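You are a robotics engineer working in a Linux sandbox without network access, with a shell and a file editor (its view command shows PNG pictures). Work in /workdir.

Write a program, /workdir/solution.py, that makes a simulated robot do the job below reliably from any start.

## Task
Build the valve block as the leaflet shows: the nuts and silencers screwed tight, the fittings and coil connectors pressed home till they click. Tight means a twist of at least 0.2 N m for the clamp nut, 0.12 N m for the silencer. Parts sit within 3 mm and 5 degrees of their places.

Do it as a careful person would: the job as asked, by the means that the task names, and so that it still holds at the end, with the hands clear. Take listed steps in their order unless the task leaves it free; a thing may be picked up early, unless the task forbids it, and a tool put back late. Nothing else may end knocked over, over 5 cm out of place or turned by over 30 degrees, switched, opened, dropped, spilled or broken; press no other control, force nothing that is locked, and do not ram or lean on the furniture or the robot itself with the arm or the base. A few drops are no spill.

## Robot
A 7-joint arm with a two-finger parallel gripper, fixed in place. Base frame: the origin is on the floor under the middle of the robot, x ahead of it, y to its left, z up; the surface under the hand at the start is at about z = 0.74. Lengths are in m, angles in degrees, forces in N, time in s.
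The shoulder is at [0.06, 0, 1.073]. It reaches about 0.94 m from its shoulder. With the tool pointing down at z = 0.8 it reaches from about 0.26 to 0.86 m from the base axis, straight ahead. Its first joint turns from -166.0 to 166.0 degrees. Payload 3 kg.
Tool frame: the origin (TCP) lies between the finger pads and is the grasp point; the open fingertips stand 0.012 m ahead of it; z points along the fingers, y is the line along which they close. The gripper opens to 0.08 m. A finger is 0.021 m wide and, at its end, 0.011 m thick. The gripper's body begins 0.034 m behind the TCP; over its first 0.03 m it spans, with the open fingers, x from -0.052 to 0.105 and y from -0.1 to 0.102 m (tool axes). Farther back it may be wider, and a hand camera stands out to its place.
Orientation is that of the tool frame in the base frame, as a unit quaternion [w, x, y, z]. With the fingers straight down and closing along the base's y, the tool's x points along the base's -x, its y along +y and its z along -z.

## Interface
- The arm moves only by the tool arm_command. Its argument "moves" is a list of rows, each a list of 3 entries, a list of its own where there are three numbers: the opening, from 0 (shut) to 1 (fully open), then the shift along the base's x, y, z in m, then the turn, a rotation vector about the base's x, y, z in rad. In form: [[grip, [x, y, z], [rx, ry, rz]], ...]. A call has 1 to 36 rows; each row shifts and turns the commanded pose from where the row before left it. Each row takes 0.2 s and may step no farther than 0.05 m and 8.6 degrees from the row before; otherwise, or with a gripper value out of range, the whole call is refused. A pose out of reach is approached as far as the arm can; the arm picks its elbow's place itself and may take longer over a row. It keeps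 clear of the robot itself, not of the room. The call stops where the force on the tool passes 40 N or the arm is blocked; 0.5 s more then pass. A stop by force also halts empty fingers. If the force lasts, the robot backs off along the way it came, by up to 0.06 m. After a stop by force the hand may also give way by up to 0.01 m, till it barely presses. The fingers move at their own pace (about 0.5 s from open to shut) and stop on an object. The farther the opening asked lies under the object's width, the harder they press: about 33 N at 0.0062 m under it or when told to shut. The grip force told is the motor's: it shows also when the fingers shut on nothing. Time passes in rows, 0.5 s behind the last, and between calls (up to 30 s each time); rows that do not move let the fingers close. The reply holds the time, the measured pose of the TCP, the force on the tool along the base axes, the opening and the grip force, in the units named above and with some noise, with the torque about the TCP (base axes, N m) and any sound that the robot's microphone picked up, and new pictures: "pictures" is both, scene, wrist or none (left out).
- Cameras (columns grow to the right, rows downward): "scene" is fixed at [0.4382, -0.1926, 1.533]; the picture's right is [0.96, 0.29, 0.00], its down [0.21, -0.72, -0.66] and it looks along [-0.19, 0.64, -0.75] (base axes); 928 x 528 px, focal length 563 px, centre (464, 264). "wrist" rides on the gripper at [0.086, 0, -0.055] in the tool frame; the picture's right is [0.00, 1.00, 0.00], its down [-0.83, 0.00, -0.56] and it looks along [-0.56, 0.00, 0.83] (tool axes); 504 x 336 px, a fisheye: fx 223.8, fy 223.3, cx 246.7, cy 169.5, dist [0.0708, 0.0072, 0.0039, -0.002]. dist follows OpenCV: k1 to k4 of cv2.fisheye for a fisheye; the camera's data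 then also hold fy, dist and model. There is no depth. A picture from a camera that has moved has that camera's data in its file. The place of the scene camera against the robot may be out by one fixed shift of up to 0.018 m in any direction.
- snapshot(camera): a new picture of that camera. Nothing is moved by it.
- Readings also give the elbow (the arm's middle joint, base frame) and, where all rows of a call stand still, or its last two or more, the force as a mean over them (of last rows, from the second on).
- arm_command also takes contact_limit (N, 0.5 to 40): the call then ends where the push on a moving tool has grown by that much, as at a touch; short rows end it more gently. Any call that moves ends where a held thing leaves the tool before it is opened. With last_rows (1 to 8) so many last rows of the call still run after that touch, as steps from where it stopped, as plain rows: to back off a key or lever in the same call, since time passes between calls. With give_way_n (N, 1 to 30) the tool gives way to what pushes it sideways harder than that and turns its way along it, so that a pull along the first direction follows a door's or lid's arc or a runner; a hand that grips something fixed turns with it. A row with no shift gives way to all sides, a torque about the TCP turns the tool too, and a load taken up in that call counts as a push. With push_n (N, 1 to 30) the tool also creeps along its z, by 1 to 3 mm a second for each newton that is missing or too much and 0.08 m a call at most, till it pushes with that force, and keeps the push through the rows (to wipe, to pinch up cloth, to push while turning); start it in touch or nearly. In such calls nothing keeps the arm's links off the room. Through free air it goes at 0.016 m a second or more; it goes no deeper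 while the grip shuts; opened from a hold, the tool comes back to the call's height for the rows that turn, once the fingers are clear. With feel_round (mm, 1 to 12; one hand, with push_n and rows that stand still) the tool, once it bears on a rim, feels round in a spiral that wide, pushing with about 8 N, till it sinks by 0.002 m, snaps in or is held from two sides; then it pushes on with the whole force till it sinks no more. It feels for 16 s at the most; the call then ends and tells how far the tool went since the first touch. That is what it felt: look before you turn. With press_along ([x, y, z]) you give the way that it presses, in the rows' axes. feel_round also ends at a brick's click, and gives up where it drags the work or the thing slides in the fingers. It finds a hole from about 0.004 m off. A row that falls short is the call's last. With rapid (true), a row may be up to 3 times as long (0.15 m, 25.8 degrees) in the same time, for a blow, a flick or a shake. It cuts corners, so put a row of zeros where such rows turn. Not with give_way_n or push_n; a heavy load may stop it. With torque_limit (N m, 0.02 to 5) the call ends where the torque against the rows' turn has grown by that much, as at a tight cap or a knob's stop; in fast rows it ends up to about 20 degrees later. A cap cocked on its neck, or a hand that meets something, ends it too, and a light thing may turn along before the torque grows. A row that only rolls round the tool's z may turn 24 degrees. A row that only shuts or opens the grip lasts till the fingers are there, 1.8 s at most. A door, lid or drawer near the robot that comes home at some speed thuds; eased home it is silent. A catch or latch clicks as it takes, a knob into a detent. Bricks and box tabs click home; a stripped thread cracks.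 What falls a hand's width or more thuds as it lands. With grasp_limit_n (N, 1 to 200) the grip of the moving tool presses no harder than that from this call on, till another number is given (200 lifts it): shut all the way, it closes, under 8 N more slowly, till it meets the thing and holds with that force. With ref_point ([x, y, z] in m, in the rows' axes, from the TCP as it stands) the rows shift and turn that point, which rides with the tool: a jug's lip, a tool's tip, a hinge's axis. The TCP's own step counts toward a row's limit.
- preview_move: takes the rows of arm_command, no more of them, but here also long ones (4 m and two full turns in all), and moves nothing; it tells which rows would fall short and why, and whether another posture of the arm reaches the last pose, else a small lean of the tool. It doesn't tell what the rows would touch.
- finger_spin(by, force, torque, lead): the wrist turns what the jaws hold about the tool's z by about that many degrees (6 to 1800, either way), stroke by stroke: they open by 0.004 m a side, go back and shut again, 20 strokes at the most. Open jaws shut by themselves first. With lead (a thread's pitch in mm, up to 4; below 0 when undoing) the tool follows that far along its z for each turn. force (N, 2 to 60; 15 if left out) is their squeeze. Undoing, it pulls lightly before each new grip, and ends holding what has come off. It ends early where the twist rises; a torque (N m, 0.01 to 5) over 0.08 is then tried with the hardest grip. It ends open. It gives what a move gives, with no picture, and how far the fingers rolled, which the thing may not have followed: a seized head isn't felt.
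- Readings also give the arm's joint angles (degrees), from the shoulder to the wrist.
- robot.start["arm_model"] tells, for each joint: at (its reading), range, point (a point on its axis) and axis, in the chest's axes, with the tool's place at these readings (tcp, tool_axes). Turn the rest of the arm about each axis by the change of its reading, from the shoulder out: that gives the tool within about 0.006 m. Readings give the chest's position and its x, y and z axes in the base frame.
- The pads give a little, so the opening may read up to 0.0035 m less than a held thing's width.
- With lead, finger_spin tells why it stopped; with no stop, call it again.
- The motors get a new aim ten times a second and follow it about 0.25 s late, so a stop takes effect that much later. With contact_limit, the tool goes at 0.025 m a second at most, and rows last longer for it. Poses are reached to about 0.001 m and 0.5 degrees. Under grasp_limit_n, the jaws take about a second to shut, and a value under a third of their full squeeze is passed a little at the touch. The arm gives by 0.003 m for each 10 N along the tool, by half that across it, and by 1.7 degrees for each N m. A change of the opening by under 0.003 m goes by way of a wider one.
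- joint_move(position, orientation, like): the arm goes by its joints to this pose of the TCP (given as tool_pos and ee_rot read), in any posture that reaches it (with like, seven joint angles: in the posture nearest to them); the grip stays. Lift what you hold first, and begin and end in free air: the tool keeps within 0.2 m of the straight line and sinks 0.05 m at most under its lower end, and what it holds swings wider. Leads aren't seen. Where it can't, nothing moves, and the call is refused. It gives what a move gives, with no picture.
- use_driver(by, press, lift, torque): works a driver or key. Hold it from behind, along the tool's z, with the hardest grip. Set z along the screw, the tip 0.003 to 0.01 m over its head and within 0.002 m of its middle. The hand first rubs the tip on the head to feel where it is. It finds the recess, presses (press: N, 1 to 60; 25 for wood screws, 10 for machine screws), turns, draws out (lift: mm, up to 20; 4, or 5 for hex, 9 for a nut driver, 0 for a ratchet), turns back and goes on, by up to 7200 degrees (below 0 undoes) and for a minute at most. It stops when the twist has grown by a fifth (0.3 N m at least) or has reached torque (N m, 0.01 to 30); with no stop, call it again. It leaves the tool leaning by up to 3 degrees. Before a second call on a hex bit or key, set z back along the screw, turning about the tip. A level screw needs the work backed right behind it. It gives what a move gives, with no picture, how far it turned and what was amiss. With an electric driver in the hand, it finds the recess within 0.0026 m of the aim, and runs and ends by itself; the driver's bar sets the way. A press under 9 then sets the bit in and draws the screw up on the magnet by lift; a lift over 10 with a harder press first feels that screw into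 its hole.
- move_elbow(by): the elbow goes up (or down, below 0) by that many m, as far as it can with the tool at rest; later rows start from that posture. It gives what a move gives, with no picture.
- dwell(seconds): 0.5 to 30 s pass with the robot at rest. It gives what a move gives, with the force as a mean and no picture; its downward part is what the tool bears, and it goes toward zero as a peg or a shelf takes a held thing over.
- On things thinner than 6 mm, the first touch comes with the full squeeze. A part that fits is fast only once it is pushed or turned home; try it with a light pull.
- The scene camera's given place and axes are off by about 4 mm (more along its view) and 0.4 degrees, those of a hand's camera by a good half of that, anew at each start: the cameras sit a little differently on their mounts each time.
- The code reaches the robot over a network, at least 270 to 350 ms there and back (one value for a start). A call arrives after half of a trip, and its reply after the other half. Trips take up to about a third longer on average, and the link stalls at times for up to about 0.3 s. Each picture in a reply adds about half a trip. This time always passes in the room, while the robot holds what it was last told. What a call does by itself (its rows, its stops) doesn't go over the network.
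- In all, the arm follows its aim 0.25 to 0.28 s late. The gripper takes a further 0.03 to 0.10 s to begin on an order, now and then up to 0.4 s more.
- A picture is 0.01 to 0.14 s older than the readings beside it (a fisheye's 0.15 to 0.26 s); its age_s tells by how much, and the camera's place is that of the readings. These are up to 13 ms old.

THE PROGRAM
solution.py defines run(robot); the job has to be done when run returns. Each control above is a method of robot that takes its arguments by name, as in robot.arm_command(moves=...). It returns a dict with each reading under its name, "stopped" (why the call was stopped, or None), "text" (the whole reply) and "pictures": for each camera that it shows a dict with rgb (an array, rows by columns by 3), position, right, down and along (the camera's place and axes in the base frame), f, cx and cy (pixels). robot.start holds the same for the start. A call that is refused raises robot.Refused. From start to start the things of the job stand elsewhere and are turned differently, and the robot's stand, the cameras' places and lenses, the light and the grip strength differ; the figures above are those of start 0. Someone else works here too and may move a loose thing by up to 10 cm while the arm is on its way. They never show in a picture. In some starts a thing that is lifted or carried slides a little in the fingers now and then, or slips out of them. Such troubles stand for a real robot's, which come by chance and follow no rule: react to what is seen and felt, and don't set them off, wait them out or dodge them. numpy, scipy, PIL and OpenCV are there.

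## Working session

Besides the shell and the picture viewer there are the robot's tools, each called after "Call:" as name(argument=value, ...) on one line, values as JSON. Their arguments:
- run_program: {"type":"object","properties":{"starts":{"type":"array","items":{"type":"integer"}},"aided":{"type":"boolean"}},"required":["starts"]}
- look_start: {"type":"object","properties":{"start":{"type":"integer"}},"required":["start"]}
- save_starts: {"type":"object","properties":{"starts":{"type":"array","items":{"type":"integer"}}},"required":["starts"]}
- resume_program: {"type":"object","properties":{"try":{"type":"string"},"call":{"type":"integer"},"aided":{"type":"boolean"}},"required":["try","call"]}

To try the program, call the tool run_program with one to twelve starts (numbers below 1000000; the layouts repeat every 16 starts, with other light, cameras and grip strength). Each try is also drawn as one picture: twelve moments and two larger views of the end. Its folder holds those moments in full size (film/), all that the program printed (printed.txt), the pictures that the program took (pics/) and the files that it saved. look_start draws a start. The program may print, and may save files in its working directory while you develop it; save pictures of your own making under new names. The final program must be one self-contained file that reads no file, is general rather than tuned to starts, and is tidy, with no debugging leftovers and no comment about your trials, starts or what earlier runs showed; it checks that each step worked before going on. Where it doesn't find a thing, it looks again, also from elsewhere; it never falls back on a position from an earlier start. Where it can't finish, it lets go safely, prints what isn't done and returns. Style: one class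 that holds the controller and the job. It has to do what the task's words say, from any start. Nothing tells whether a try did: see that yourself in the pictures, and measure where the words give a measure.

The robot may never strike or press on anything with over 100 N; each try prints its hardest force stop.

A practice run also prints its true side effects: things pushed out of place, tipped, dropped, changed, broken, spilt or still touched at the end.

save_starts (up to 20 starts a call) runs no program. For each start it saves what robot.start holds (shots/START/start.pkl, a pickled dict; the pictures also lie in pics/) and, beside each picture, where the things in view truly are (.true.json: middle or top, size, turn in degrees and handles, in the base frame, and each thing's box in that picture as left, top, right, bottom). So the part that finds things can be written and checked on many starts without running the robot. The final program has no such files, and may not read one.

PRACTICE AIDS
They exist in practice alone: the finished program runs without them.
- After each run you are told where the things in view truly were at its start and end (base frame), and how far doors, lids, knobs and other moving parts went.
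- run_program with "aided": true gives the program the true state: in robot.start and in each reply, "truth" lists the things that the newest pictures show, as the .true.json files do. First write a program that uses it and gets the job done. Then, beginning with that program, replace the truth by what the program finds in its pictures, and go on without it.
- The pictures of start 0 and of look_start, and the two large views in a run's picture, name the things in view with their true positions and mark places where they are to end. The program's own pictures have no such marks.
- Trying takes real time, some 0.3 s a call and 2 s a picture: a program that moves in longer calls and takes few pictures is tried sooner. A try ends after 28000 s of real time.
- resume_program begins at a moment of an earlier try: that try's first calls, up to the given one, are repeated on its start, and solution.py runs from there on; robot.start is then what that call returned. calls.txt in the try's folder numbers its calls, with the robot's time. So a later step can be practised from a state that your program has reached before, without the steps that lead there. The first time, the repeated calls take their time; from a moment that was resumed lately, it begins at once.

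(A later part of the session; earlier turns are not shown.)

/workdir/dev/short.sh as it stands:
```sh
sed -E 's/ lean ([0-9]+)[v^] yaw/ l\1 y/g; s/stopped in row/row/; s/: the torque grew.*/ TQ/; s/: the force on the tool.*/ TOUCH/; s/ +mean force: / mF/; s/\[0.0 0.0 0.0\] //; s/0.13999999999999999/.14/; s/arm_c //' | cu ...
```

Call:
run_program(starts=[312,313,314,315,316,317,318,319,320,321,322,323])

```text
start 312: the program ran to its end; ended at 1153 s after 587 calls; force stops 0; side effects: none; picture: runs/032_start312/film.png
truly, at the start (base frame, m): solenoid valve middle [0.172, 0.558, 0.763], turned 140.0 degrees; solenoid valve middle [0.133, 0.625, 0.763], turned -50.0 degrees; blanking block middle [0.321, 0.819, 0.753], turned 48.0 degrees; solenoid valve middle [0.361, 0.618, 0.763], turned -55.0 degrees; clamp bar middle [0.452, 0.459, 0.755], turned 114.0 degrees; clamp nut middle [0.46, 0.566, 0.748], turned 111.0 degrees; clamp nut middle [0.62, 0.29, 0.748], turned 153.0 degrees; silencer middle [0.441, 0.132, 0.763], turned 3.0 degrees; silencer middle [0.582, 0.385, 0.763], turned -38.0 degrees; push-in fitting middle [0.449, 0.298, 0.756], turned 149.0 degrees; push-in fitting middle [0.375, 0.204, 0.756], turned 77.0 degrees; push-in fitting middle [0.277, 0.536, 0.756], turned 16.0 degrees; coil connector middle [0.263, 0.665, 0.753], turned -133.0 degrees; coil connector middle [0.064, 0.578, 0.753], turned 101.0 degrees; coil connector middle [0.305, 0.578, 0.753], turned -164.0 degrees; parts holder middle [0.491, 0.237, 0.748], turned -45.0 degrees
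truly, at the end (base frame, m): solenoid valve middle [0.275, 0.441, 0.794], turned -45.0 degrees; solenoid valve middle [0.3, 0.415, 0.794], turned -45.0 degrees; blanking block middle [0.325, 0.39, 0.784], turned -45.0 degrees; solenoid valve middle [0.351, 0.364, 0.794], turned -45.0 degrees; clamp bar middle [0.309, 0.398, 0.802], turned -45.0 degrees; clamp nut middle [0.241, 0.466, 0.815], turned 141.0 degrees; clamp nut middle [0.376, 0.33, 0.815], turned 151.0 degrees; silencer middle [0.367, 0.284, 0.787], turned 30.0 degrees; silencer middle [0.195, 0.457, 0.787], turned 63.0 degrees; push-in fitting middle [0.315, 0.329, 0.777], turned 34.0 degrees; push-in fitting middle [0.265, 0.38, 0.777], turned 103.0 degrees; push-in fitting middle [0.239, 0.405, 0.777], turned -98.0 degrees; coil connector middle [0.312, 0.427, 0.825], turned -135.0 degrees; coil connector middle [0.363, 0.376, 0.825], turned 135.0 degrees; coil connector middle [0.287, 0.453, 0.825], turned -135.0 degrees; valve manifold middle [0.301, 0.391, 0.78], turned -45.0 degrees
The valve block is built.
twists [0.34, 0.25, 0.38, 0.45] real 1622
t 1153 calls 587 cpu 173

start 313: the program ran to its end; ended at 324 s after 253 calls; force stops 0; side effects: none; picture: runs/032_start313/film.png
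truly, at the start (base frame, m): solenoid valve middle [0.5, 0.583, 0.763], turned 177.0 degrees; solenoid valve middle [0.542, 0.384, 0.763], turned -114.0 degrees; blanking block middle [0.572, 0.521, 0.753], turned 41.0 degrees; solenoid valve middle [0.283, 0.471, 0.763], turned 129.0 degrees; clamp bar middle [0.456, 0.276, 0.757], turned -91.0 degrees; clamp nut middle [0.551, 0.081, 0.748], turned -152.0 degrees; clamp nut middle [0.508, 0.16, 0.748], turned 161.0 degrees; silencer middle [0.5, -0.014, 0.763], turned 34.0 degrees; silencer middle [0.632, -0.028, 0.763], turned -116.0 degrees; push-in fitting middle [0.546, 0.228, 0.756], turned 67.0 degrees; push-in fitting middle [0.234, 0.097, 0.756], turned 4.0 degrees; push-in fitting middle [0.529, 0.337, 0.756], turned -32.0 degrees; coil connector middle [0.375, 0.562, 0.753], turned -92.0 degrees; coil connector middle [0.511, 0.271, 0.753], turned -17.0 degrees; coil connector middle [0.351, 0.487, 0.753], turned -33.0 degrees; valve manifold middle [0.34, 0.265, 0.78], turned -90.0 degrees
truly, at the end (base frame, m): solenoid valve middle [0.5, 0.583, 0.763], turned 177.0 degrees; solenoid valve middle [0.542, 0.384, 0.763], turned -114.0 degrees; blanking block middle [0.572, 0.521, 0.753], turned 41.0 degrees; solenoid valve middle [0.283, 0.471, 0.763], turned 129.0 degrees; clamp bar middle [0.456, 0.276, 0.757], turned -91.0 degrees; clamp nut middle [0.551, 0.081, 0.748], turned -152.0 degrees; clamp nut middle [0.508, 0.16, 0.748], turned 161.0 degrees; silencer middle [0.5, -0.014, 0.763], turned 34.0 degrees; silencer middle [0.632, -0.028, 0.763], turned -116.0 degrees; push-in fitting middle [0.546, 0.228, 0.756], turned 67.0 degrees; push-in fitting middle [0.234, 0.097, 0.756], turned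 4.0 degrees; push-in fitting middle [0.529, 0.337, 0.756], turned -32.0 degrees; coil connector middle [0.375, 0.562, 0.753], turned -92.0 degrees; coil connector middle [0.511, 0.271, 0.753], turned -17.0 degrees; coil connector middle [0.351, 0.487, 0.753], turned -33.0 degrees; valve manifold middle [0.34, 0.265, 0.78], turned -90.0 degrees
Setback: the arm finds no way.
Setback: the arm finds no way.
Setback: the arm finds no way.
Setback: the arm finds no way.
Setback: the arm finds no way.
Setback: the arm finds no way.
Setback: the arm finds no way.
Setback: the arm finds no way.
Setback: the arm finds no way.
Setback: the arm finds no way.
Setback: the arm finds no way.
Setback: the arm finds no way.
Setback: the arm finds no way.
Setback: the arm finds no way.
Not done: silencer not fitted, silencer not fitted, fitting not fitted, fitting not fitted, fitting not fitted, blue valve not fitted, green valve not fitted, blanking block not fitted, red valve not fitted, clamp bar not fitted, nut not fitted, nut not fitted, connector not fitted, connector not fitted, connector not fitted.
twists [] real 405
t 324 calls 253 cpu 43

start 314: the program ran to its end; ended at 1367 s after 671 calls; force stops 0; side effects: none; picture: runs/032_start314/film.png
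truly, at the start (base frame, m): solenoid valve middle [0.386, 0.752, 0.763], turned 30.0 degrees; solenoid valve middle [0.31, 0.668, 0.763], turned -36.0 degrees; blanking block middle [0.461, 0.626, 0.753], turned 94.0 degrees; solenoid valve middle [0.173, 0.566, 0.763], turned 52.0 degrees; clamp bar middle [0.512, 0.479, 0.757], turned -47.0 degrees; clamp nut middle [0.391, 0.608, 0.748], turned 146.0 degrees; clamp nut middle [0.685, 0.362, 0.748], turned 0.0 degrees; silencer middle [0.606, 0.466, 0.763], turned 77.0 degrees; silencer middle [0.724, 0.4, 0.763], turned 101.0 degrees; push-in fitting middle [0.687, 0.453, 0.756], turned 160.0 degrees; push-in fitting middle [0.53, 0.202, 0.756], turned 77.0 degrees; push-in fitting middle [0.558, 0.175, 0.756], turned -8.0 degrees; coil connector middle [0.523, 0.597, 0.753], turned -45.0 degrees; coil connector middle [0.402, 0.673, 0.753], turned 166.0 degrees; coil connector middle [0.281, 0.585, 0.753], turned 147.0 degrees
truly, at the end (base frame, m): solenoid valve middle [0.38, 0.476, 0.794], turned -45.0 degrees; solenoid valve middle [0.406, 0.451, 0.794], turned -45.0 degrees; blanking block middle [0.431, 0.425, 0.784], turned 135.0 degrees; solenoid valve middle [0.457, 0.4, 0.794], turned -45.0 degrees; clamp bar middle [0.414, 0.434, 0.802], turned 135.0 degrees; clamp nut middle [0.482, 0.366, 0.815], turned 104.0 degrees; clamp nut middle [0.346, 0.501, 0.815], turned 8.0 degrees; silencer middle [0.3, 0.492, 0.787], turned -168.0 degrees; silencer middle [0.473, 0.32, 0.787], turned 103.0 degrees; push-in fitting middle [0.345, 0.441, 0.777], turned -176.0 degrees; push-in fitting middle [0.421, 0.364, 0.777], turned 173.0 degrees; push-in fitting middle [0.37, 0.415, 0.777], turned 16.0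 degrees; coil connector middle [0.418, 0.463, 0.825], turned 45.0 degrees; coil connector middle [0.392, 0.488, 0.825], turned -135.0 degrees; coil connector middle [0.469, 0.412, 0.825], turned -44.0 degrees; valve manifold middle [0.407, 0.426, 0.78], turned -45.0 degrees
Setback: the red valve slipped out of the fingers.
Setback: the clamp bar slipped out of the fingers.
The valve block is built.
twists [0.32, 0.26, 0.45, 0.45] real 1881
t 1367 calls 671 cpu 246

start 315: the program ran to its end; ended at 1440 s after 724 calls; force stops 0; side effects: none; picture: runs/032_start315/film.png
truly, at the start (base frame, m): solenoid valve middle [0.266, 0.667, 0.763], turned 122.0 degrees; solenoid valve middle [0.189, 0.687, 0.763], turned 97.0 degrees; blanking block middle [0.222, 0.588, 0.753], turned -176.0 degrees; solenoid valve middle [0.134, 0.657, 0.763], turned 47.0 degrees; clamp bar middle [0.467, 0.586, 0.751], turned -85.0 degrees; clamp nut middle [0.318, 0.384, 0.748], turned -57.0 degrees; clamp nut middle [0.647, 0.401, 0.748], turned 45.0 degrees; silencer middle [0.619, 0.552, 0.763], turned 165.0 degrees; silencer middle [0.473, 0.236, 0.752], turned 130.0 degrees; push-in fitting middle [0.409, 0.308, 0.756], turned -29.0 degrees; push-in fitting middle [0.499, 0.459, 0.756], turned 11.0 degrees; push-in fitting middle [0.661, 0.278, 0.756], turned 176.0 degrees; coil connector middle [0.323, 0.715, 0.753], turned 152.0 degrees; coil connector middle [0.264, 0.438, 0.753], turned -90.0 degrees; coil connector middle [0.366, 0.809, 0.753], turned -121.0 degrees; valve manifold middle [0.371, 0.463, 0.78], turned -45.0 degrees
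truly, at the end (base frame, m): solenoid valve middle [0.344, 0.512, 0.794], turned -45.0 degrees; solenoid valve middle [0.37, 0.486, 0.794], turned -45.0 degrees; blanking block middle [0.395, 0.461, 0.784], turned 135.0 degrees; solenoid valve middle [0.42, 0.436, 0.794], turned -45.0 degrees; clamp bar middle [0.377, 0.469, 0.802], turned 135.0 degrees; clamp nut middle [0.445, 0.401, 0.815], turned -33.0 degrees; clamp nut middle [0.31, 0.537, 0.815], turned 83.0 degrees; silencer middle [0.264, 0.528, 0.787], turned -75.0 degrees; silencer middle [0.436, 0.355, 0.787], turned 105.0 degrees; push-in fitting middle [0.334, 0.451, 0.777], turned 14.0 degrees; push-in fitting middle [0.384, 0.4, 0.777], turned -47.0 degrees; push-in fitting middle [0.308, 0.477, 0.777], turned 161.0 degrees; coil connector middle [0.356, 0.524, 0.825], turned 135.0 degrees; coil connector middle [0.382, 0.498, 0.825], turned -46.0 degrees; coil connector middle [0.432, 0.448, 0.825], turned 45.0 degrees; valve manifold middle [0.37, 0.462, 0.78], turned -45.0 degrees
The valve block is built.
twists [0.22, 0.24, 0.32, 0.29] real 1896
t 1440 calls 724 cpu 216

start 316: the program ran to its end; ended at 1172 s after 604 calls; force stops 0; side effects: none; picture: runs/032_start316/film.png
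truly, at the start (base frame, m): solenoid valve middle [0.139, 0.591, 0.763], turned 68.0 degrees; solenoid valve middle [0.232, 0.604, 0.763], turned 138.0 degrees; blanking block middle [0.107, 0.684, 0.753], turned -50.0 degrees; solenoid valve middle [0.165, 0.736, 0.763], turned 111.0 degrees; clamp bar middle [0.351, 0.507, 0.752], turned 149.0 degrees; clamp nut middle [0.468, 0.423, 0.748], turned -148.0 degrees; clamp nut middle [0.406, 0.165, 0.748], turned -30.0 degrees; silencer middle [0.172, 0.389, 0.763], turned -56.0 degrees; silencer middle [0.519, 0.365, 0.763], turned -3.0 degrees; push-in fitting middle [0.608, 0.411, 0.756], turned -77.0 degrees; push-in fitting middle [0.488, 0.49, 0.756], turned -146.0 degrees; push-in fitting middle [0.332, 0.658, 0.756], turned 127.0 degrees; coil connector middle [0.241, 0.732, 0.753], turned -70.0 degrees; coil connector middle [0.281, 0.706, 0.753], turned -160.0 degrees; coil connector middle [0.211, 0.684, 0.753], turned -179.0 degrees; valve manifold middle [0.265, 0.428, 0.78], turned -45.0 degrees
truly, at the end (base frame, m): solenoid valve middle [0.239, 0.477, 0.794], turned -45.0 degrees; solenoid valve middle [0.264, 0.451, 0.794], turned -45.0 degrees; blanking block middle [0.29, 0.426, 0.784], turned -45.0 degrees; solenoid valve middle [0.315, 0.4, 0.794], turned -45.0 degrees; clamp bar middle [0.273, 0.434, 0.802], turned 135.0 degrees; clamp nut middle [0.204, 0.502, 0.815], turned -155.0 degrees; clamp nut middle [0.34, 0.366, 0.815], turned -17.0 degrees; silencer middle [0.331, 0.32, 0.787], turned 128.0 degrees; silencer middle [0.158, 0.492, 0.787], turned 92.0 degrees; push-in fitting middle [0.203, 0.441, 0.777], turned -47.0 degrees; push-in fitting middle [0.229, 0.416, 0.777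], turned -96.0 degrees; push-in fitting middle [0.28, 0.365, 0.777], turned -155.0 degrees; coil connector middle [0.276, 0.463, 0.825], turned -46.0 degrees; coil connector middle [0.327, 0.412, 0.825], turned -46.0 degrees; coil connector middle [0.251, 0.489, 0.825], turned -135.0 degrees; valve manifold middle [0.265, 0.427, 0.78], turned -45.0 degrees
The valve block is built.
twists [0.2, 0.27, 0.35, 0.38] real 1609
t 1172 calls 604 cpu 155

start 317: the program ran to its end; ended at 1194 s after 600 calls; force stops 0; side effects: none; picture: runs/032_start317/film.png
truly, at the start (base frame, m): solenoid valve middle [0.282, 0.838, 0.763], turned 39.0 degrees; solenoid valve middle [0.033, 0.685, 0.763], turned -178.0 degrees; blanking block middle [0.131, 0.724, 0.753], turned 9.0 degrees; solenoid valve middle [0.297, 0.714, 0.763], turned -72.0 degrees; clamp bar middle [0.399, 0.595, 0.757], turned -50.0 degrees; clamp nut middle [0.267, 0.642, 0.748], turned -42.0 degrees; clamp nut middle [0.541, 0.511, 0.748], turned -142.0 degrees; silencer middle [0.605, 0.456, 0.763], turned 40.0 degrees; silencer middle [0.431, 0.47, 0.763], turned -15.0 degrees; push-in fitting middle [0.324, 0.573, 0.756], turned -26.0 degrees; push-in fitting middle [0.309, 0.335, 0.756], turned -13.0 degrees; push-in fitting middle [0.428, 0.241, 0.756], turned -59.0 degrees; coil connector middle [0.18, 0.809, 0.753], turned 104.0 degrees; coil connector middle [0.152, 0.651, 0.753], turned -30.0 degrees; coil connector middle [0.267, 0.761, 0.753], turned 70.0 degrees; valve manifold middle [0.265, 0.498, 0.78], turned -45.0 degrees
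truly, at the end (base frame, m): solenoid valve middle [0.239, 0.548, 0.794], turned -45.0 degrees; solenoid valve middle [0.264, 0.522, 0.794], turned -45.0 degrees; blanking block middle [0.29, 0.497, 0.784], turned -45.0 degrees; solenoid valve middle [0.315, 0.471, 0.794], turned -45.0 degrees; clamp bar middle [0.273, 0.505, 0.802], turned -45.0 degrees; clamp nut middle [0.341, 0.437, 0.815], turned 152.0 degrees; clamp nut middle [0.205, 0.573, 0.815], turned -131.0 degrees; silencer middle [0.159, 0.564, 0.787], turned 143.0 degrees; silencer middle [0.331, 0.391, 0.787], turned 161.0 degrees; push-in fitting middle [0.229, 0.487, 0.777], turned 32.0 degrees; push-in fitting middle [0.28, 0.436, 0.777], turned 142.0 degrees; push-in fitting middle [0.203, 0.512, 0.777], turned -12.0 degrees; coil connector middle [0.276, 0.534, 0.825], turned 135.0 degrees; coil connector middle [0.327, 0.484, 0.825], turned -45.0 degrees; coil connector middle [0.251, 0.56, 0.825], turned 45.0 degrees; valve manifold middle [0.266, 0.498, 0.78], turned -45.0 degrees
The valve block is built.
twists [0.21, 0.36, 0.52, 0.39] real 1684
t 1193 calls 600 cpu 188

start 318: the program ran to its end; ended at 1133 s after 592 calls; force stops 0; side effects: none; picture: runs/032_start318/film.png
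truly, at the start (base frame, m): solenoid valve middle [0.219, 0.611, 0.763], turned -66.0 degrees; solenoid valve middle [0.179, 0.496, 0.763], turned -123.0 degrees; blanking block middle [0.333, 0.579, 0.753], turned 126.0 degrees; solenoid valve middle [0.449, 0.635, 0.763], turned -85.0 degrees; clamp bar middle [0.483, 0.437, 0.757], turned -39.0 degrees; clamp nut middle [0.486, 0.523, 0.748], turned -143.0 degrees; clamp nut middle [0.67, 0.302, 0.748], turned -103.0 degrees; silencer middle [0.53, 0.307, 0.763], turned -45.0 degrees; silencer middle [0.608, 0.338, 0.763], turned 167.0 degrees; push-in fitting middle [0.596, 0.444, 0.756], turned -25.0 degrees; push-in fitting middle [0.675, 0.432, 0.756], turned -125.0 degrees; push-in fitting middle [0.403, 0.241, 0.756], turned 175.0 degrees; coil connector middle [0.384, 0.671, 0.753], turned 166.0 degrees; coil connector middle [0.56, 0.535, 0.753], turned 166.0 degrees; coil connector middle [0.236, 0.696, 0.753], turned -106.0 degrees; valve manifold middle [0.371, 0.392, 0.78], turned -45.0 degrees
truly, at the end (base frame, m): solenoid valve middle [0.345, 0.441, 0.794], turned -45.0 degrees; solenoid valve middle [0.37, 0.415, 0.794], turned -44.0 degrees; blanking block middle [0.396, 0.389, 0.784], turned 134.0 degrees; solenoid valve middle [0.421, 0.364, 0.794], turned -45.0 degrees; clamp bar middle [0.379, 0.398, 0.802], turned 135.0 degrees; clamp nut middle [0.446, 0.33, 0.815], turned -153.0 degrees; clamp nut middle [0.311, 0.466, 0.815], turned -84.0 degrees; silencer middle [0.265, 0.457, 0.787], turned 172.0 degrees; silencer middle [0.437, 0.284, 0.787], turned 154.0 degrees; push-in fitting middle [0.309, 0.405, 0.777], turned -10.0 degrees; push-in fitting middle [0.335, 0.379,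 0.777], turned -79.0 degrees; push-in fitting middle [0.386, 0.328, 0.777], turned 151.0 degrees; coil connector middle [0.357, 0.453, 0.825], turned -135.0 degrees; coil connector middle [0.433, 0.376, 0.825], turned 134.0 degrees; coil connector middle [0.382, 0.427, 0.825], turned -135.0 degrees; valve manifold middle [0.372, 0.391, 0.78], turned -45.0 degrees
The valve block is built.
twists [0.47, 0.38, 0.3, 0.32] real 1586
t 1133 calls 592 cpu 162

start 319: the program ran to its end; ended at 1336 s after 672 calls; force stops 0; side effects: none; picture: runs/032_start319/film.png
truly, at the start (base frame, m): solenoid valve middle [0.314, 0.538, 0.763], turned -17.0 degrees; solenoid valve middle [0.132, 0.525, 0.763], turned 113.0 degrees; blanking block middle [0.417, 0.596, 0.753], turned -96.0 degrees; solenoid valve middle [0.58, 0.48, 0.763], turned -116.0 degrees; clamp bar middle [0.526, 0.429, 0.757], turned -48.0 degrees; clamp nut middle [0.695, 0.402, 0.748], turned 67.0 degrees; clamp nut middle [0.477, 0.164, 0.748], turned -85.0 degrees; silencer middle [0.723, 0.294, 0.763], turned 58.0 degrees; silencer middle [0.668, 0.326, 0.763], turned -102.0 degrees; push-in fitting middle [0.611, 0.312, 0.756], turned 104.0 degrees; push-in fitting middle [0.679, 0.181, 0.756], turned 160.0 degrees; push-in fitting middle [0.429, 0.454, 0.756], turned 158.0 degrees; coil connector middle [0.231, 0.506, 0.753], turned -109.0 degrees; coil connector middle [0.344, 0.653, 0.753], turned 69.0 degrees; coil connector middle [0.53, 0.554, 0.753], turned -70.0 degrees; valve manifold middle [0.407, 0.357, 0.78], turned -45.0 degrees
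truly, at the end (base frame, m): solenoid valve middle [0.379, 0.406, 0.794], turned -45.0 degrees; solenoid valve middle [0.404, 0.38, 0.794], turned -45.0 degrees; blanking block middle [0.43, 0.355, 0.784], turned -45.0 degrees; solenoid valve middle [0.455, 0.329, 0.794], turned -45.0 degrees; clamp bar middle [0.413, 0.363, 0.802], turned -45.0 degrees; clamp nut middle [0.481, 0.295, 0.815], turned 62.0 degrees; clamp nut middle [0.345, 0.431, 0.815], turned -77.0 degrees; silencer middle [0.299, 0.422, 0.787], turned -23.0 degrees; silencer middle [0.471, 0.249, 0.787], turned -98.0 degrees; push-in fitting middle [0.369, 0.345, 0.777], turned 121.0 degrees; push-in fitting middle [0.42, 0.294, 0.777], turned 57.0 degrees; push-in fitting middle [0.343, 0.37, 0.777], turned -155.0 degrees; coil connector middle [0.467, 0.341, 0.825], turned 135.0 degrees; coil connector middle [0.391, 0.418, 0.825], turned 135.0 degrees; coil connector middle [0.416, 0.392, 0.825], turned 45.0 degrees; valve manifold middle [0.406, 0.356, 0.78], turned -45.0 degrees
Setback: the clamp bar slipped out of the fingers.
Setback: the clamp bar slipped out of the fingers.
The valve block is built.
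twists [0.35, 0.24, 0.46, 0.5] real 1847
t 1336 calls 672 cpu 249

start 320: the program ran to its end; ended at 1201 s after 621 calls; force stops 0; side effects: none; picture: runs/032_start320/film.png
truly, at the start (base frame, m): solenoid valve middle [0.059, 0.563, 0.763], turned -137.0 degrees; solenoid valve middle [0.289, 0.651, 0.763], turned -25.0 degrees; blanking block middle [0.134, 0.532, 0.753], turned 48.0 degrees; solenoid valve middle [0.296, 0.755, 0.763], turned 102.0 degrees; clamp bar middle [0.375, 0.438, 0.757], turned -45.0 degrees; clamp nut middle [0.355, 0.595, 0.748], turned -15.0 degrees; clamp nut middle [0.551, 0.291, 0.748], turned 16.0 degrees; silencer middle [0.341, 0.41, 0.763], turned 138.0 degrees; silencer middle [0.396, 0.111, 0.763], turned -16.0 degrees; push-in fitting middle [0.37, 0.375, 0.756], turned 2.0 degrees; push-in fitting middle [0.45, 0.483, 0.756], turned 162.0 degrees; push-in fitting middle [0.652, 0.31, 0.756], turned -89.0 degrees; coil connector middle [0.168, 0.602, 0.753], turned 86.0 degrees; coil connector middle [0.403, 0.525, 0.753], turned 136.0 degrees; coil connector middle [0.095, 0.642, 0.753], turned -123.0 degrees; wooden rest middle [0.375, 0.438, 0.746], turned -45.0 degrees
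truly, at the end (base frame, m): solenoid valve middle [0.237, 0.406, 0.794], turned -45.0 degrees; solenoid valve middle [0.262, 0.38, 0.794], turned -46.0 degrees; blanking block middle [0.288, 0.355, 0.784], turned -45.0 degrees; solenoid valve middle [0.313, 0.329, 0.794], turned -45.0 degrees; clamp bar middle [0.271, 0.363, 0.802], turned -45.0 degrees; clamp nut middle [0.338, 0.295, 0.815], turned 3.0 degrees; clamp nut middle [0.203, 0.432, 0.815], turned 31.0 degrees; silencer middle [0.329, 0.249, 0.787], turned 147.0 degrees; silencer middle [0.157, 0.423, 0.787], turned 105.0 degrees; push-in fitting middle [0.277, 0.294, 0.777], turned 116.0 degrees; push-in fitting middle [0.227, 0.345, 0.777], turned -168.0 degrees; push-in fitting middle [0.202, 0.371, 0.777], turned -48.0 degrees; coil connector middle [0.249, 0.418, 0.825], turned 135.0 degrees; coil connector middle [0.275, 0.392, 0.825], turned -136.0 degrees; coil connector middle [0.325, 0.341, 0.825], turned -45.0 degrees; valve manifold middle [0.264, 0.356, 0.78], turned -45.0 degrees
The valve block is built.
twists [0.24, 0.18, 0.33, 0.34] real 1728
t 1200 calls 621 cpu 191

start 321: the program ran to its end; ended at 1247 s after 641 calls; force stops 0; side effects: none; picture: runs/032_start321/film.png
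truly, at the start (base frame, m): solenoid valve middle [0.342, 0.744, 0.763], turned 51.0 degrees; solenoid valve middle [0.204, 0.577, 0.763], turned -53.0 degrees; blanking block middle [0.266, 0.65, 0.753], turned -74.0 degrees; solenoid valve middle [0.151, 0.484, 0.763], turned 119.0 degrees; clamp bar middle [0.447, 0.395, 0.754], turned 148.0 degrees; clamp nut middle [0.583, 0.307, 0.748], turned -152.0 degrees; clamp nut middle [0.321, 0.228, 0.748], turned 152.0 degrees; silencer middle [0.589, 0.135, 0.752], turned 41.0 degrees; silencer middle [0.619, 0.257, 0.763], turned 42.0 degrees; push-in fitting middle [0.467, 0.088, 0.756], turned 62.0 degrees; push-in fitting middle [0.356, 0.521, 0.756], turned -77.0 degrees; push-in fitting middle [0.566, 0.358, 0.756], turned -168.0 degrees; coil connector middle [0.078, 0.535, 0.753], turned 62.0 degrees; coil connector middle [0.141, 0.594, 0.753], turned 49.0 degrees; coil connector middle [0.369, 0.59, 0.753], turned -51.0 degrees; valve manifold middle [0.336, 0.357, 0.78], turned -45.0 degrees
truly, at the end (base frame, m): solenoid valve middle [0.309, 0.406, 0.794], turned -45.0 degrees; solenoid valve middle [0.335, 0.38, 0.794], turned -45.0 degrees; blanking block middle [0.36, 0.355, 0.784], turned -45.0 degrees; solenoid valve middle [0.385, 0.33, 0.794], turned -46.0 degrees; clamp bar middle [0.344, 0.363, 0.802], turned -45.0 degrees; clamp nut middle [0.275, 0.431, 0.815], turned -162.0 degrees; clamp nut middle [0.41, 0.295, 0.815], turned 170.0 degrees; silencer middle [0.401, 0.249, 0.787], turned -41.0 degrees; silencer middle [0.229, 0.422, 0.787], turned 148.0 degrees; push-in fitting middle [0.273, 0.37, 0.777], turned 117.0 degrees; push-in fitting middle [0.299, 0.345, 0.777], turned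 -88.0 degrees; push-in fitting middle [0.35, 0.294, 0.777], turned -42.0 degrees; coil connector middle [0.397, 0.341, 0.825], turned -45.0 degrees; coil connector middle [0.347, 0.392, 0.825], turned 45.0 degrees; coil connector middle [0.321, 0.418, 0.825], turned 45.0 degrees; valve manifold middle [0.336, 0.356, 0.78], turned -45.0 degrees
The valve block is built.
twists [0.3, 0.3, 0.43, 0.4] real 1749
t 1247 calls 641 cpu 220

start 322: the program ran to its end; ended at 1218 s after 616 calls; force stops 0; side effects: none; picture: runs/032_start322/film.png
truly, at the start (base frame, m): solenoid valve middle [0.255, 0.483, 0.763], turned -141.0 degrees; solenoid valve middle [0.255, 0.649, 0.763], turned -40.0 degrees; blanking block middle [0.195, 0.421, 0.753], turned 15.0 degrees; solenoid valve middle [0.355, 0.522, 0.763], turned -69.0 degrees; clamp bar middle [0.426, 0.382, 0.757], turned 145.0 degrees; clamp nut middle [0.611, 0.093, 0.748], turned 28.0 degrees; clamp nut middle [0.35, 0.124, 0.748], turned -99.0 degrees; silencer middle [0.596, 0.327, 0.763], turned 80.0 degrees; silencer middle [0.564, 0.267, 0.763], turned 131.0 degrees; push-in fitting middle [0.64, 0.203, 0.756], turned -110.0 degrees; push-in fitting middle [0.481, 0.456, 0.756], turned -131.0 degrees; push-in fitting middle [0.594, 0.243, 0.756], turned -153.0 degrees; coil connector middle [0.499, 0.404, 0.753], turned 71.0 degrees; coil connector middle [0.224, 0.534, 0.753], turned -142.0 degrees; coil connector middle [0.441, 0.497, 0.753], turned 11.0 degrees; valve manifold middle [0.336, 0.286, 0.78], turned -45.0 degrees
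truly, at the end (base frame, m): solenoid valve middle [0.308, 0.334, 0.794], turned -45.0 degrees; solenoid valve middle [0.334, 0.309, 0.794], turned -44.0 degrees; blanking block middle [0.359, 0.283, 0.784], turned 135.0 degrees; solenoid valve middle [0.384, 0.258, 0.794], turned -45.0 degrees; clamp bar middle [0.342, 0.291, 0.802], turned 135.0 degrees; clamp nut middle [0.274, 0.359, 0.815], turned -9.0 degrees; clamp nut middle [0.41, 0.224, 0.815], turned -118.0 degrees; silencer middle [0.401, 0.178, 0.787], turned 68.0 degrees; silencer middle [0.228, 0.35, 0.787], turned -169.0 degrees; push-in fitting middle [0.273, 0.299, 0.777], turned -87.0 degrees; push-in fitting middle [0.349, 0.222, 0.777], turned -152.0 degrees; push-in fitting middle [0.298, 0.273, 0.777], turned -111.0 degrees; coil connector middle [0.396, 0.27, 0.825], turned 45.0 degrees; coil connector middle [0.32, 0.346, 0.825], turned -135.0 degrees; coil connector middle [0.345, 0.321, 0.825], turned -45.0 degrees; valve manifold middle [0.335, 0.285, 0.78], turned -45.0 degrees
The valve block is built.
twists [0.32, 0.39, 0.63, 0.57] real 1743
t 1218 calls 616 cpu 215

start 323: the program ran to its end; ended at 1392 s after 678 calls; force stops 0; side effects: none; picture: runs/032_start323/film.png
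truly, at the start (base frame, m): solenoid valve middle [0.205, 0.568, 0.763], turned 164.0 degrees; solenoid valve middle [0.178, 0.487, 0.763], turned -52.0 degrees; blanking block middle [0.255, 0.665, 0.753], turned 134.0 degrees; solenoid valve middle [0.255, 0.538, 0.763], turned -30.0 degrees; clamp bar middle [0.448, 0.462, 0.757], turned -43.0 degrees; clamp nut middle [0.601, 0.434, 0.748], turned 11.0 degrees; clamp nut middle [0.668, 0.232, 0.748], turned -126.0 degrees; silencer middle [0.596, 0.343, 0.763], turned 143.0 degrees; silencer middle [0.551, 0.365, 0.763], turned 130.0 degrees; push-in fitting middle [0.785, 0.491, 0.756], turned -150.0 degrees; push-in fitting middle [0.661, 0.344, 0.756], turned 158.0 degrees; push-in fitting middle [0.512, 0.145, 0.756], turned 98.0 degrees; coil connector middle [0.389, 0.58, 0.753], turned -79.0 degrees; coil connector middle [0.511, 0.556, 0.753], turned -8.0 degrees; coil connector middle [0.13, 0.59, 0.753], turned -89.0 degrees; parts holder middle [0.562, 0.237, 0.748], turned -45.0 degrees
truly, at the end (base frame, m): solenoid valve middle [0.346, 0.44, 0.794], turned -46.0 degrees; solenoid valve middle [0.371, 0.415, 0.794], turned -46.0 degrees; blanking block middle [0.396, 0.389, 0.784], turned 134.0 degrees; solenoid valve middle [0.422, 0.364, 0.794], turned -45.0 degrees; clamp bar middle [0.379, 0.397, 0.802], turned -45.0 degrees; clamp nut middle [0.312, 0.466, 0.815], turned 42.0 degrees; clamp nut middle [0.447, 0.329, 0.815], turned 176.0 degrees; silencer middle [0.437, 0.283, 0.787], turned 129.0 degrees; push-in fitting middle [0.386, 0.328, 0.777], turned -119.0 degrees; push-in fitting middle [0.335, 0.379, 0.777], turned -166.0 degrees; push-in fitting middle [0.31, 0.405,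 0.777], turned 141.0 degrees; coil connector middle [0.358, 0.452, 0.825], turned -46.0 degrees; coil connector middle [0.383, 0.427, 0.825], turned 44.0 degrees; coil connector middle [0.434, 0.376, 0.825], turned -45.0 degrees; valve manifold middle [0.372, 0.39, 0.78], turned -45.0 degrees; wooden rest middle [0.449, 0.464, 0.746], turned -43.0 degrees
Setback: no way to take hold of the fitting.
The valve block is built.
twists [0.24, 0.19, 0.31, 0.27] real 2102
t 1392 calls 678 cpu 353
```

```bash
cd /workdir; sed -n 1,200p runs/032_start313/log.txt | grep -v -E "identify|settle" | sh dev/short.sh 170 | head -110
```

```text
#2 10s 11x [227.0 -90.1 -5.4] r0 g80  -> [325.2 270.6 279.4] l0 y 0.1 F[0.2 0.1 -0.2] Tz0.01 w80.2 g0  
>get_bearings
 #3 12s joint   -> [325.5 272.0 280.5] l0 y 0.9 F[0.0 0.1 -0.3] Tz0.00 w80.2 g0  
 #4 14s 5x [0.0 0.0 -65.0] r0 g80  -> [325.9 271.6 214.7] l0 y 0.9 F[0.5 0.2 -0.2] Tz0.01 w80.2 g0  
 #5 look
 #6 17s joint   -> [322.6 443.2 215.3] l0 y 0.9 F[0.5 -0.4 0.2] Tz-0.03 w80.2 g0  
 #7 look
 #8 19s joint   -> [453.0 423.3 215.0] l0 y 26.0 F[0.0 0.0 -0.5] Tz0.02 w80.2 g0  
 #9 look
 #10 22s joint   -> [459.2 74.3 214.9] l0 y -19.2 F[0.6 -0.8 -0.2] Tz0.04 w80.2 g0  
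 #11 look
 #12 22s joint   -> [459.2 74.3 214.9] l0 y -19.2 F[0.6 -0.8 -0.2] Tz0.04 w80.2 g0  
 #13 25s 2x [0.0 0.0 30.0] r0 g80  -> [458.9 74.1 245.8] l0 y -19.1 F[-0.2 0.5 -0.4] Tz-0.01 w80.2 g0  
 #14 26s joint   -> [407.2 143.4 245.2] l0 y -19.1 F[-0.5 -0.7 0.4] Tz0.01 w80.2 g0  
 #15 26s joint   -> [407.2 143.4 245.2] l0 y -19.1 F[-0.5 -0.7 0.4] Tz0.01 w80.2 g0  
 #16 28s 3x [0.0 0.0 60.0] r0 g80  -> [407.1 144.1 305.5] l0 y -19.1 F[0.4 0.3 0.7] Tz0.01 w80.2 g0  
 #17 30s joint   -> [320.1 258.3 305.3] l0 y -19.1 F[0.5 1.0 0.5] Tz0.02 w80.2 g0  
 #18 30s joint   -> [320.1 258.3 305.3] l0 y -19.1 F[0.5 1.0 0.5] Tz0.02 w80.2 g0  
 MISHAP the arm finds no way
<get_bearings  cpu 2.4
#20 32s 2x [5.0 12.8 -25.0] r0 g80  -> [325.3 271.9 280.2] l0 y -19.1 F[0.0 -0.3 0.3] Tz0.03 w80.2 g0  
>get_bearings
 #21 34s joint   -> [325.3 271.8 280.4] l0 y 0.9 F[-0.2 0.0 0.7] Tz0.00 w80.2 g0  
 #22 36s 5x [0.0 0.0 -65.0] r0 g80  -> [325.4 271.7 214.2] l0 y 1.0 F[0.6 0.2 0.4] Tz-0.02 w80.2 g0  
 #23 look
 #24 38s joint   -> [322.4 442.7 215.2] l0 y 1.0 F[-0.6 -0.9 -0.4] Tz0.01 w80.2 g0  
 #25 look
 #26 41s joint   -> [453.2 423.1 214.7] l0 y 26.1 F[1.0 0.0 -0.2] Tz0.02 w80.2 g0  
 #27 look
 #28 44s joint   -> [458.9 74.1 215.0] l0 y -19.0 F[-0.8 -0.2 -0.2] Tz0.01 w80.2 g0  
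 #29 look
 #30 44s joint   -> [458.9 74.1 215.0] l0 y -19.0 F[-0.8 -0.2 -0.2] Tz0.01 w80.2 g0  
 #31 47s 2x [0.0 0.0 30.0] r0 g80  -> [459.0 75.2 246.5] l0 y -18.9 F[-0.8 0.6 0.2] Tz0.00 w80.2 g0  
 #32 48s joint   -> [406.9 143.5 244.8] l0 y -19.0 F[-0.1 0.5 -0.7] Tz0.00 w80.2 g0  
 #33 48s joint   -> [406.9 143.5 244.8] l0 y -19.0 F[-0.1 0.5 -0.7] Tz0.00 w80.2 g0  
 #34 50s 3x [0.0 0.0 60.0] r0 g80  -> [408.0 144.9 304.5] l0 y -18.9 F[-0.7 -0.1 -0.2] Tz0.05 w80.2 g0  
 #35 52s joint   -> [319.9 259.1 304.7] l0 y -19.0 F[-0.2 1.0 -0.2] Tz-0.01 w80.2 g0  
 #36 52s joint   -> [319.9 259.1 304.7] l0 y -19.0 F[-0.2 1.0 -0.2] Tz-0.01 w80.2 g0  
 MISHAP the arm finds no way
<get_bearings  cpu 2.3
#38 54s 2x [5.5 13.1 -25.0] r0 g80  -> [324.8 271.9 280.7] l0 y -18.9 F[-1.1 0.2 0.0] Tz0.00 w80.2 g0  
>get_bearings
 #39 56s joint   -> [325.4 271.3 279.8] l0 y 1.0 F[0.7 0.0 0.3] Tz0.02 w80.2 g0  
 #40 58s 5x [0.0 0.0 -65.0] r0 g80  -> [325.8 272.1 215.1] l0 y 0.8 F[0.5 -0.1 0.0] Tz-0.02 w80.2 g0  
 #41 look
 #42 60s joint   -> [322.4 442.9 214.6] l0 y 1.1 F[0.2 -0.6 -0.3] Tz-0.01 w80.2 g0  
 #43 look
 #44 63s joint   -> [453.5 423.0 215.0] l0 y 25.9 F[0.9 -0.5 -0.1] Tz0.02 w80.2 g0  
 #45 look
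 #46 66s joint   -> [459.4 74.1 215.0] l0 y -19.1 F[0.0 0.6 0.2] Tz0.01 w80.2 g0  
 #47 look
 #48 66s joint   -> [459.4 74.1 215.0] l0 y -19.1 F[0.0 0.6 0.2] Tz0.01 w80.2 g0  
 #49 69s 2x [0.0 0.0 30.0] r0 g80  -> [458.7 73.6 245.6] l0 y -19.1 F[-0.3 -0.4 -0.3] Tz0.02 w80.2 g0  
 #50 70s joint   -> [407.3 143.7 245.0] l0 y -19.1 F[0.8 0.7 -0.2] Tz0.02 w80.2 g0  
 #51 70s joint   -> [407.3 143.7 245.0] l0 y -19.1 F[0.8 0.7 -0.2] Tz0.02 w80.2 g0  
 #52 72s 3x [0.0 0.0 60.0] r0 g80  -> [407.3 144.0 305.7] l0 y -19.1 F[-0.8 -1.0 0.4] Tz0.00 w80.2 g0  
 #53 74s joint   -> [320.0 259.1 305.0] l0 y -19.1 F[-0.4 -0.1 -0.2] Tz-0.01 w80.2 g0  
 #54 74s joint   -> [320.0 259.1 305.0] l0 y -19.1 F[-0.4 -0.1 -0.2] Tz-0.01 w80.2 g0  
 MISHAP the arm finds no way
<get_bearings  cpu 2.2
#56 76s 2x [5.4 13.1 -25.0] r0 g80  -> [325.3 271.9 280.4] l0 y -19.1 F[-0.4 -0.1 0.5] Tz-0.03 w80.2 g0  
>get_bearings
 #57 78s joint   -> [325.1 271.9 280.5] l0 y 1.0 F[0.1 0.1 0.1] Tz-0.01 w80.2 g0  
 #58 80s 5x [0.0 0.0 -65.0] r0 g80  -> [326.1 271.7 214.4] l0 y 0.8 F[0.0 -0.6 0.1] Tz0.03 w80.2 g0  
 #59 look
 #60 82s joint   -> [322.2 442.4 215.1] l0 y 0.8 F[-0.4 -0.4 0.1] Tz-0.01 w80.2 g0  
 #61 look
 #62 85s joint   -> [452.8 423.3 214.3] l0 y 25.8 F[0.2 -0.6 0.3] Tz0.03 w80.2 g0  
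 #63 look
 #64 88s joint   -> [459.1 73.6 214.8] l0 y -18.9 F[0.6 -0.7 -0.3] Tz0.04 w80.2 g0  
 #65 look
 #66 88s joint   -> [459.1 73.6 214.8] l0 y -18.9 F[0.6 -0.7 -0.3] Tz0.04 w80.2 g0  
 #67 91s 2x [0.0 0.0 30.0] r0 g80  -> [458.3 75.1 245.5] l0 y -18.9 F[-0.3 -0.3 0.3] Tz-0.01 w80.2 g0  
 #68 92s joint   -> [406.9 143.9 245.4] l0 y -19.0 F[-0.3 0.5 -0.4] Tz-0.04 w80.2 g0  
 #69 92s joint   -> [406.9 143.9 245.4] l0 y -19.0 F[-0.3 0.5 -0.4] Tz-0.04 w80.2 g0  
 #70 94s 3x [0.0 0.0 60.0] r0 g80  -> [405.2 143.5 306.6] l0 y -19.0 F[-0.7 0.1 -0.1] Tz0.00 w80.2 g0  
 #71 96s joint   -> [319.7 258.8 304.7] l0 y -19.0 F[-0.1 1.0 0.5] Tz0.03 w80.2 g0  
 #72 96s joint   -> [319.7 258.8 304.7] l0 y -19.0 F[-0.1 1.0 0.5] Tz0.03 w80.2 g0  
 MISHAP the arm finds no way
<get_bearings  cpu 2.2
#74 98s 2x [5.6 13.2 -25.0] r0 g80  -> [326.4 271.8 279.6] l0 y -19.0 F[-1.0 0.0 1.1] Tz0.04 w80.2 g0  
>get_bearings
 #75 100s joint   -> [325.6 271.9 279.7] l0 y 0.9 F[0.4 -0.2 -0.8] Tz0.01 w80.2 g0  
 #76 102s 5x [0.0 0.0 -65.0] r0 g80  -> [326.3 271.1 215.4] l0 y 0.7 F[0.5 -0.3 0.0] Tz0.02 w80.2 g0  
 #77 look
 #78 104s joint   -> [322.9 443.5 214.8] l0 y 0.8 F[-0.3 -0.8 1.4] Tz0.02 w80.2 g0  
 #79 look
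 #80 107s joint   -> [453.4 423.4 215.3] l0 y 26.0 F[-0.5 -0.1 -0.6] Tz0.04 w80.2 g0  
 #81 look
 #82 110s joint   -> [459.4 74.2 214.9] l0 y -19.0 F[-0.1 -0.4 0.5] Tz-0.03 w80.2 g0  
 #83 look
 #84 110s joint   -> [459.4 74.2 214.9] l0 y -19.0 F[-0.1 -0.4 0.5] Tz-0.03 w80.2 g0  
 #85 112s 2x [0.0 0.0 30.0] r0 g80  -> [458.5 73.2 245.3] l0 y -18.9 F[0.1 -0.6 -0.3] Tz0.01 w80.2 g0  
 #86 114s joint   -> [407.6 143.6 244.8] l0 y -19.1 F[0.5 -0.7 0.1] Tz0.00 w80.2 g0  
 #87 114s joint   -> [407.6 143.6 244.8] l0 y -19.1 F[0.5 -0.7 0.1] Tz0.00 w80.2 g0  
 #88 116s 3x [0.0 0.0 60.0] r0 g80  -> [407.2 145.6 305.3] l0 y -19.0 F[-0.3 -0.2 -0.1] Tz-0.01 w80.2 g0  
 #89 117s joint   -> [320.3 258.9 304.9] l0 y -19.1 F[0.5 -1.1 0.2] Tz0.01 w80.2 g0  
 #90 117s joint   -> [320.3 258.9 304.9] l0 y -19.1 F[0.5 -1.1 0.2] Tz0.01 w80.2 g0  
 MISHAP the arm finds no way
<get_bearings  cpu 2.3
#92 120s 2x [5.5 13.1 -25.0] r0 g80  -> [326.4 271.0 279.7] l0 y -19.0 F[0.2 0.0 0.0] Tz-0.02 w80.2 g0  
>get_bearings
 #93 121s joint   -> [325.8 271.8 279.8] l0 y 0.8 F[-0.3 0.0 0.2] Tz0.00 w80.2 g0  
 #94 123s 5x [0.0 0.0 -65.0] r0 g80  -> [325.2 273.4 214.8] l0 y 0.7 F[0.1 -0.4 0.5] Tz-0.04 w80.2 g0  
 #95 look
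 #96 126s joint   -> [323.2 443.2 214.8] l0 y 0.7 F[0.3 0.1 -0.7] Tz0.01 w80.2 g0  
 #97 look
 #98 129s joint   -> [453.4 423.5 215.1] l0 y 25.8 F[0.1 0.3 -0.3] Tz-0.03 w80.2 g0  
 #99 look
 #100 132s joint   -> [459.5 74.4 215.3] l0 y -19.3 F[0.5 0.1 -0.2] Tz0.01 w80.2 g0  
```

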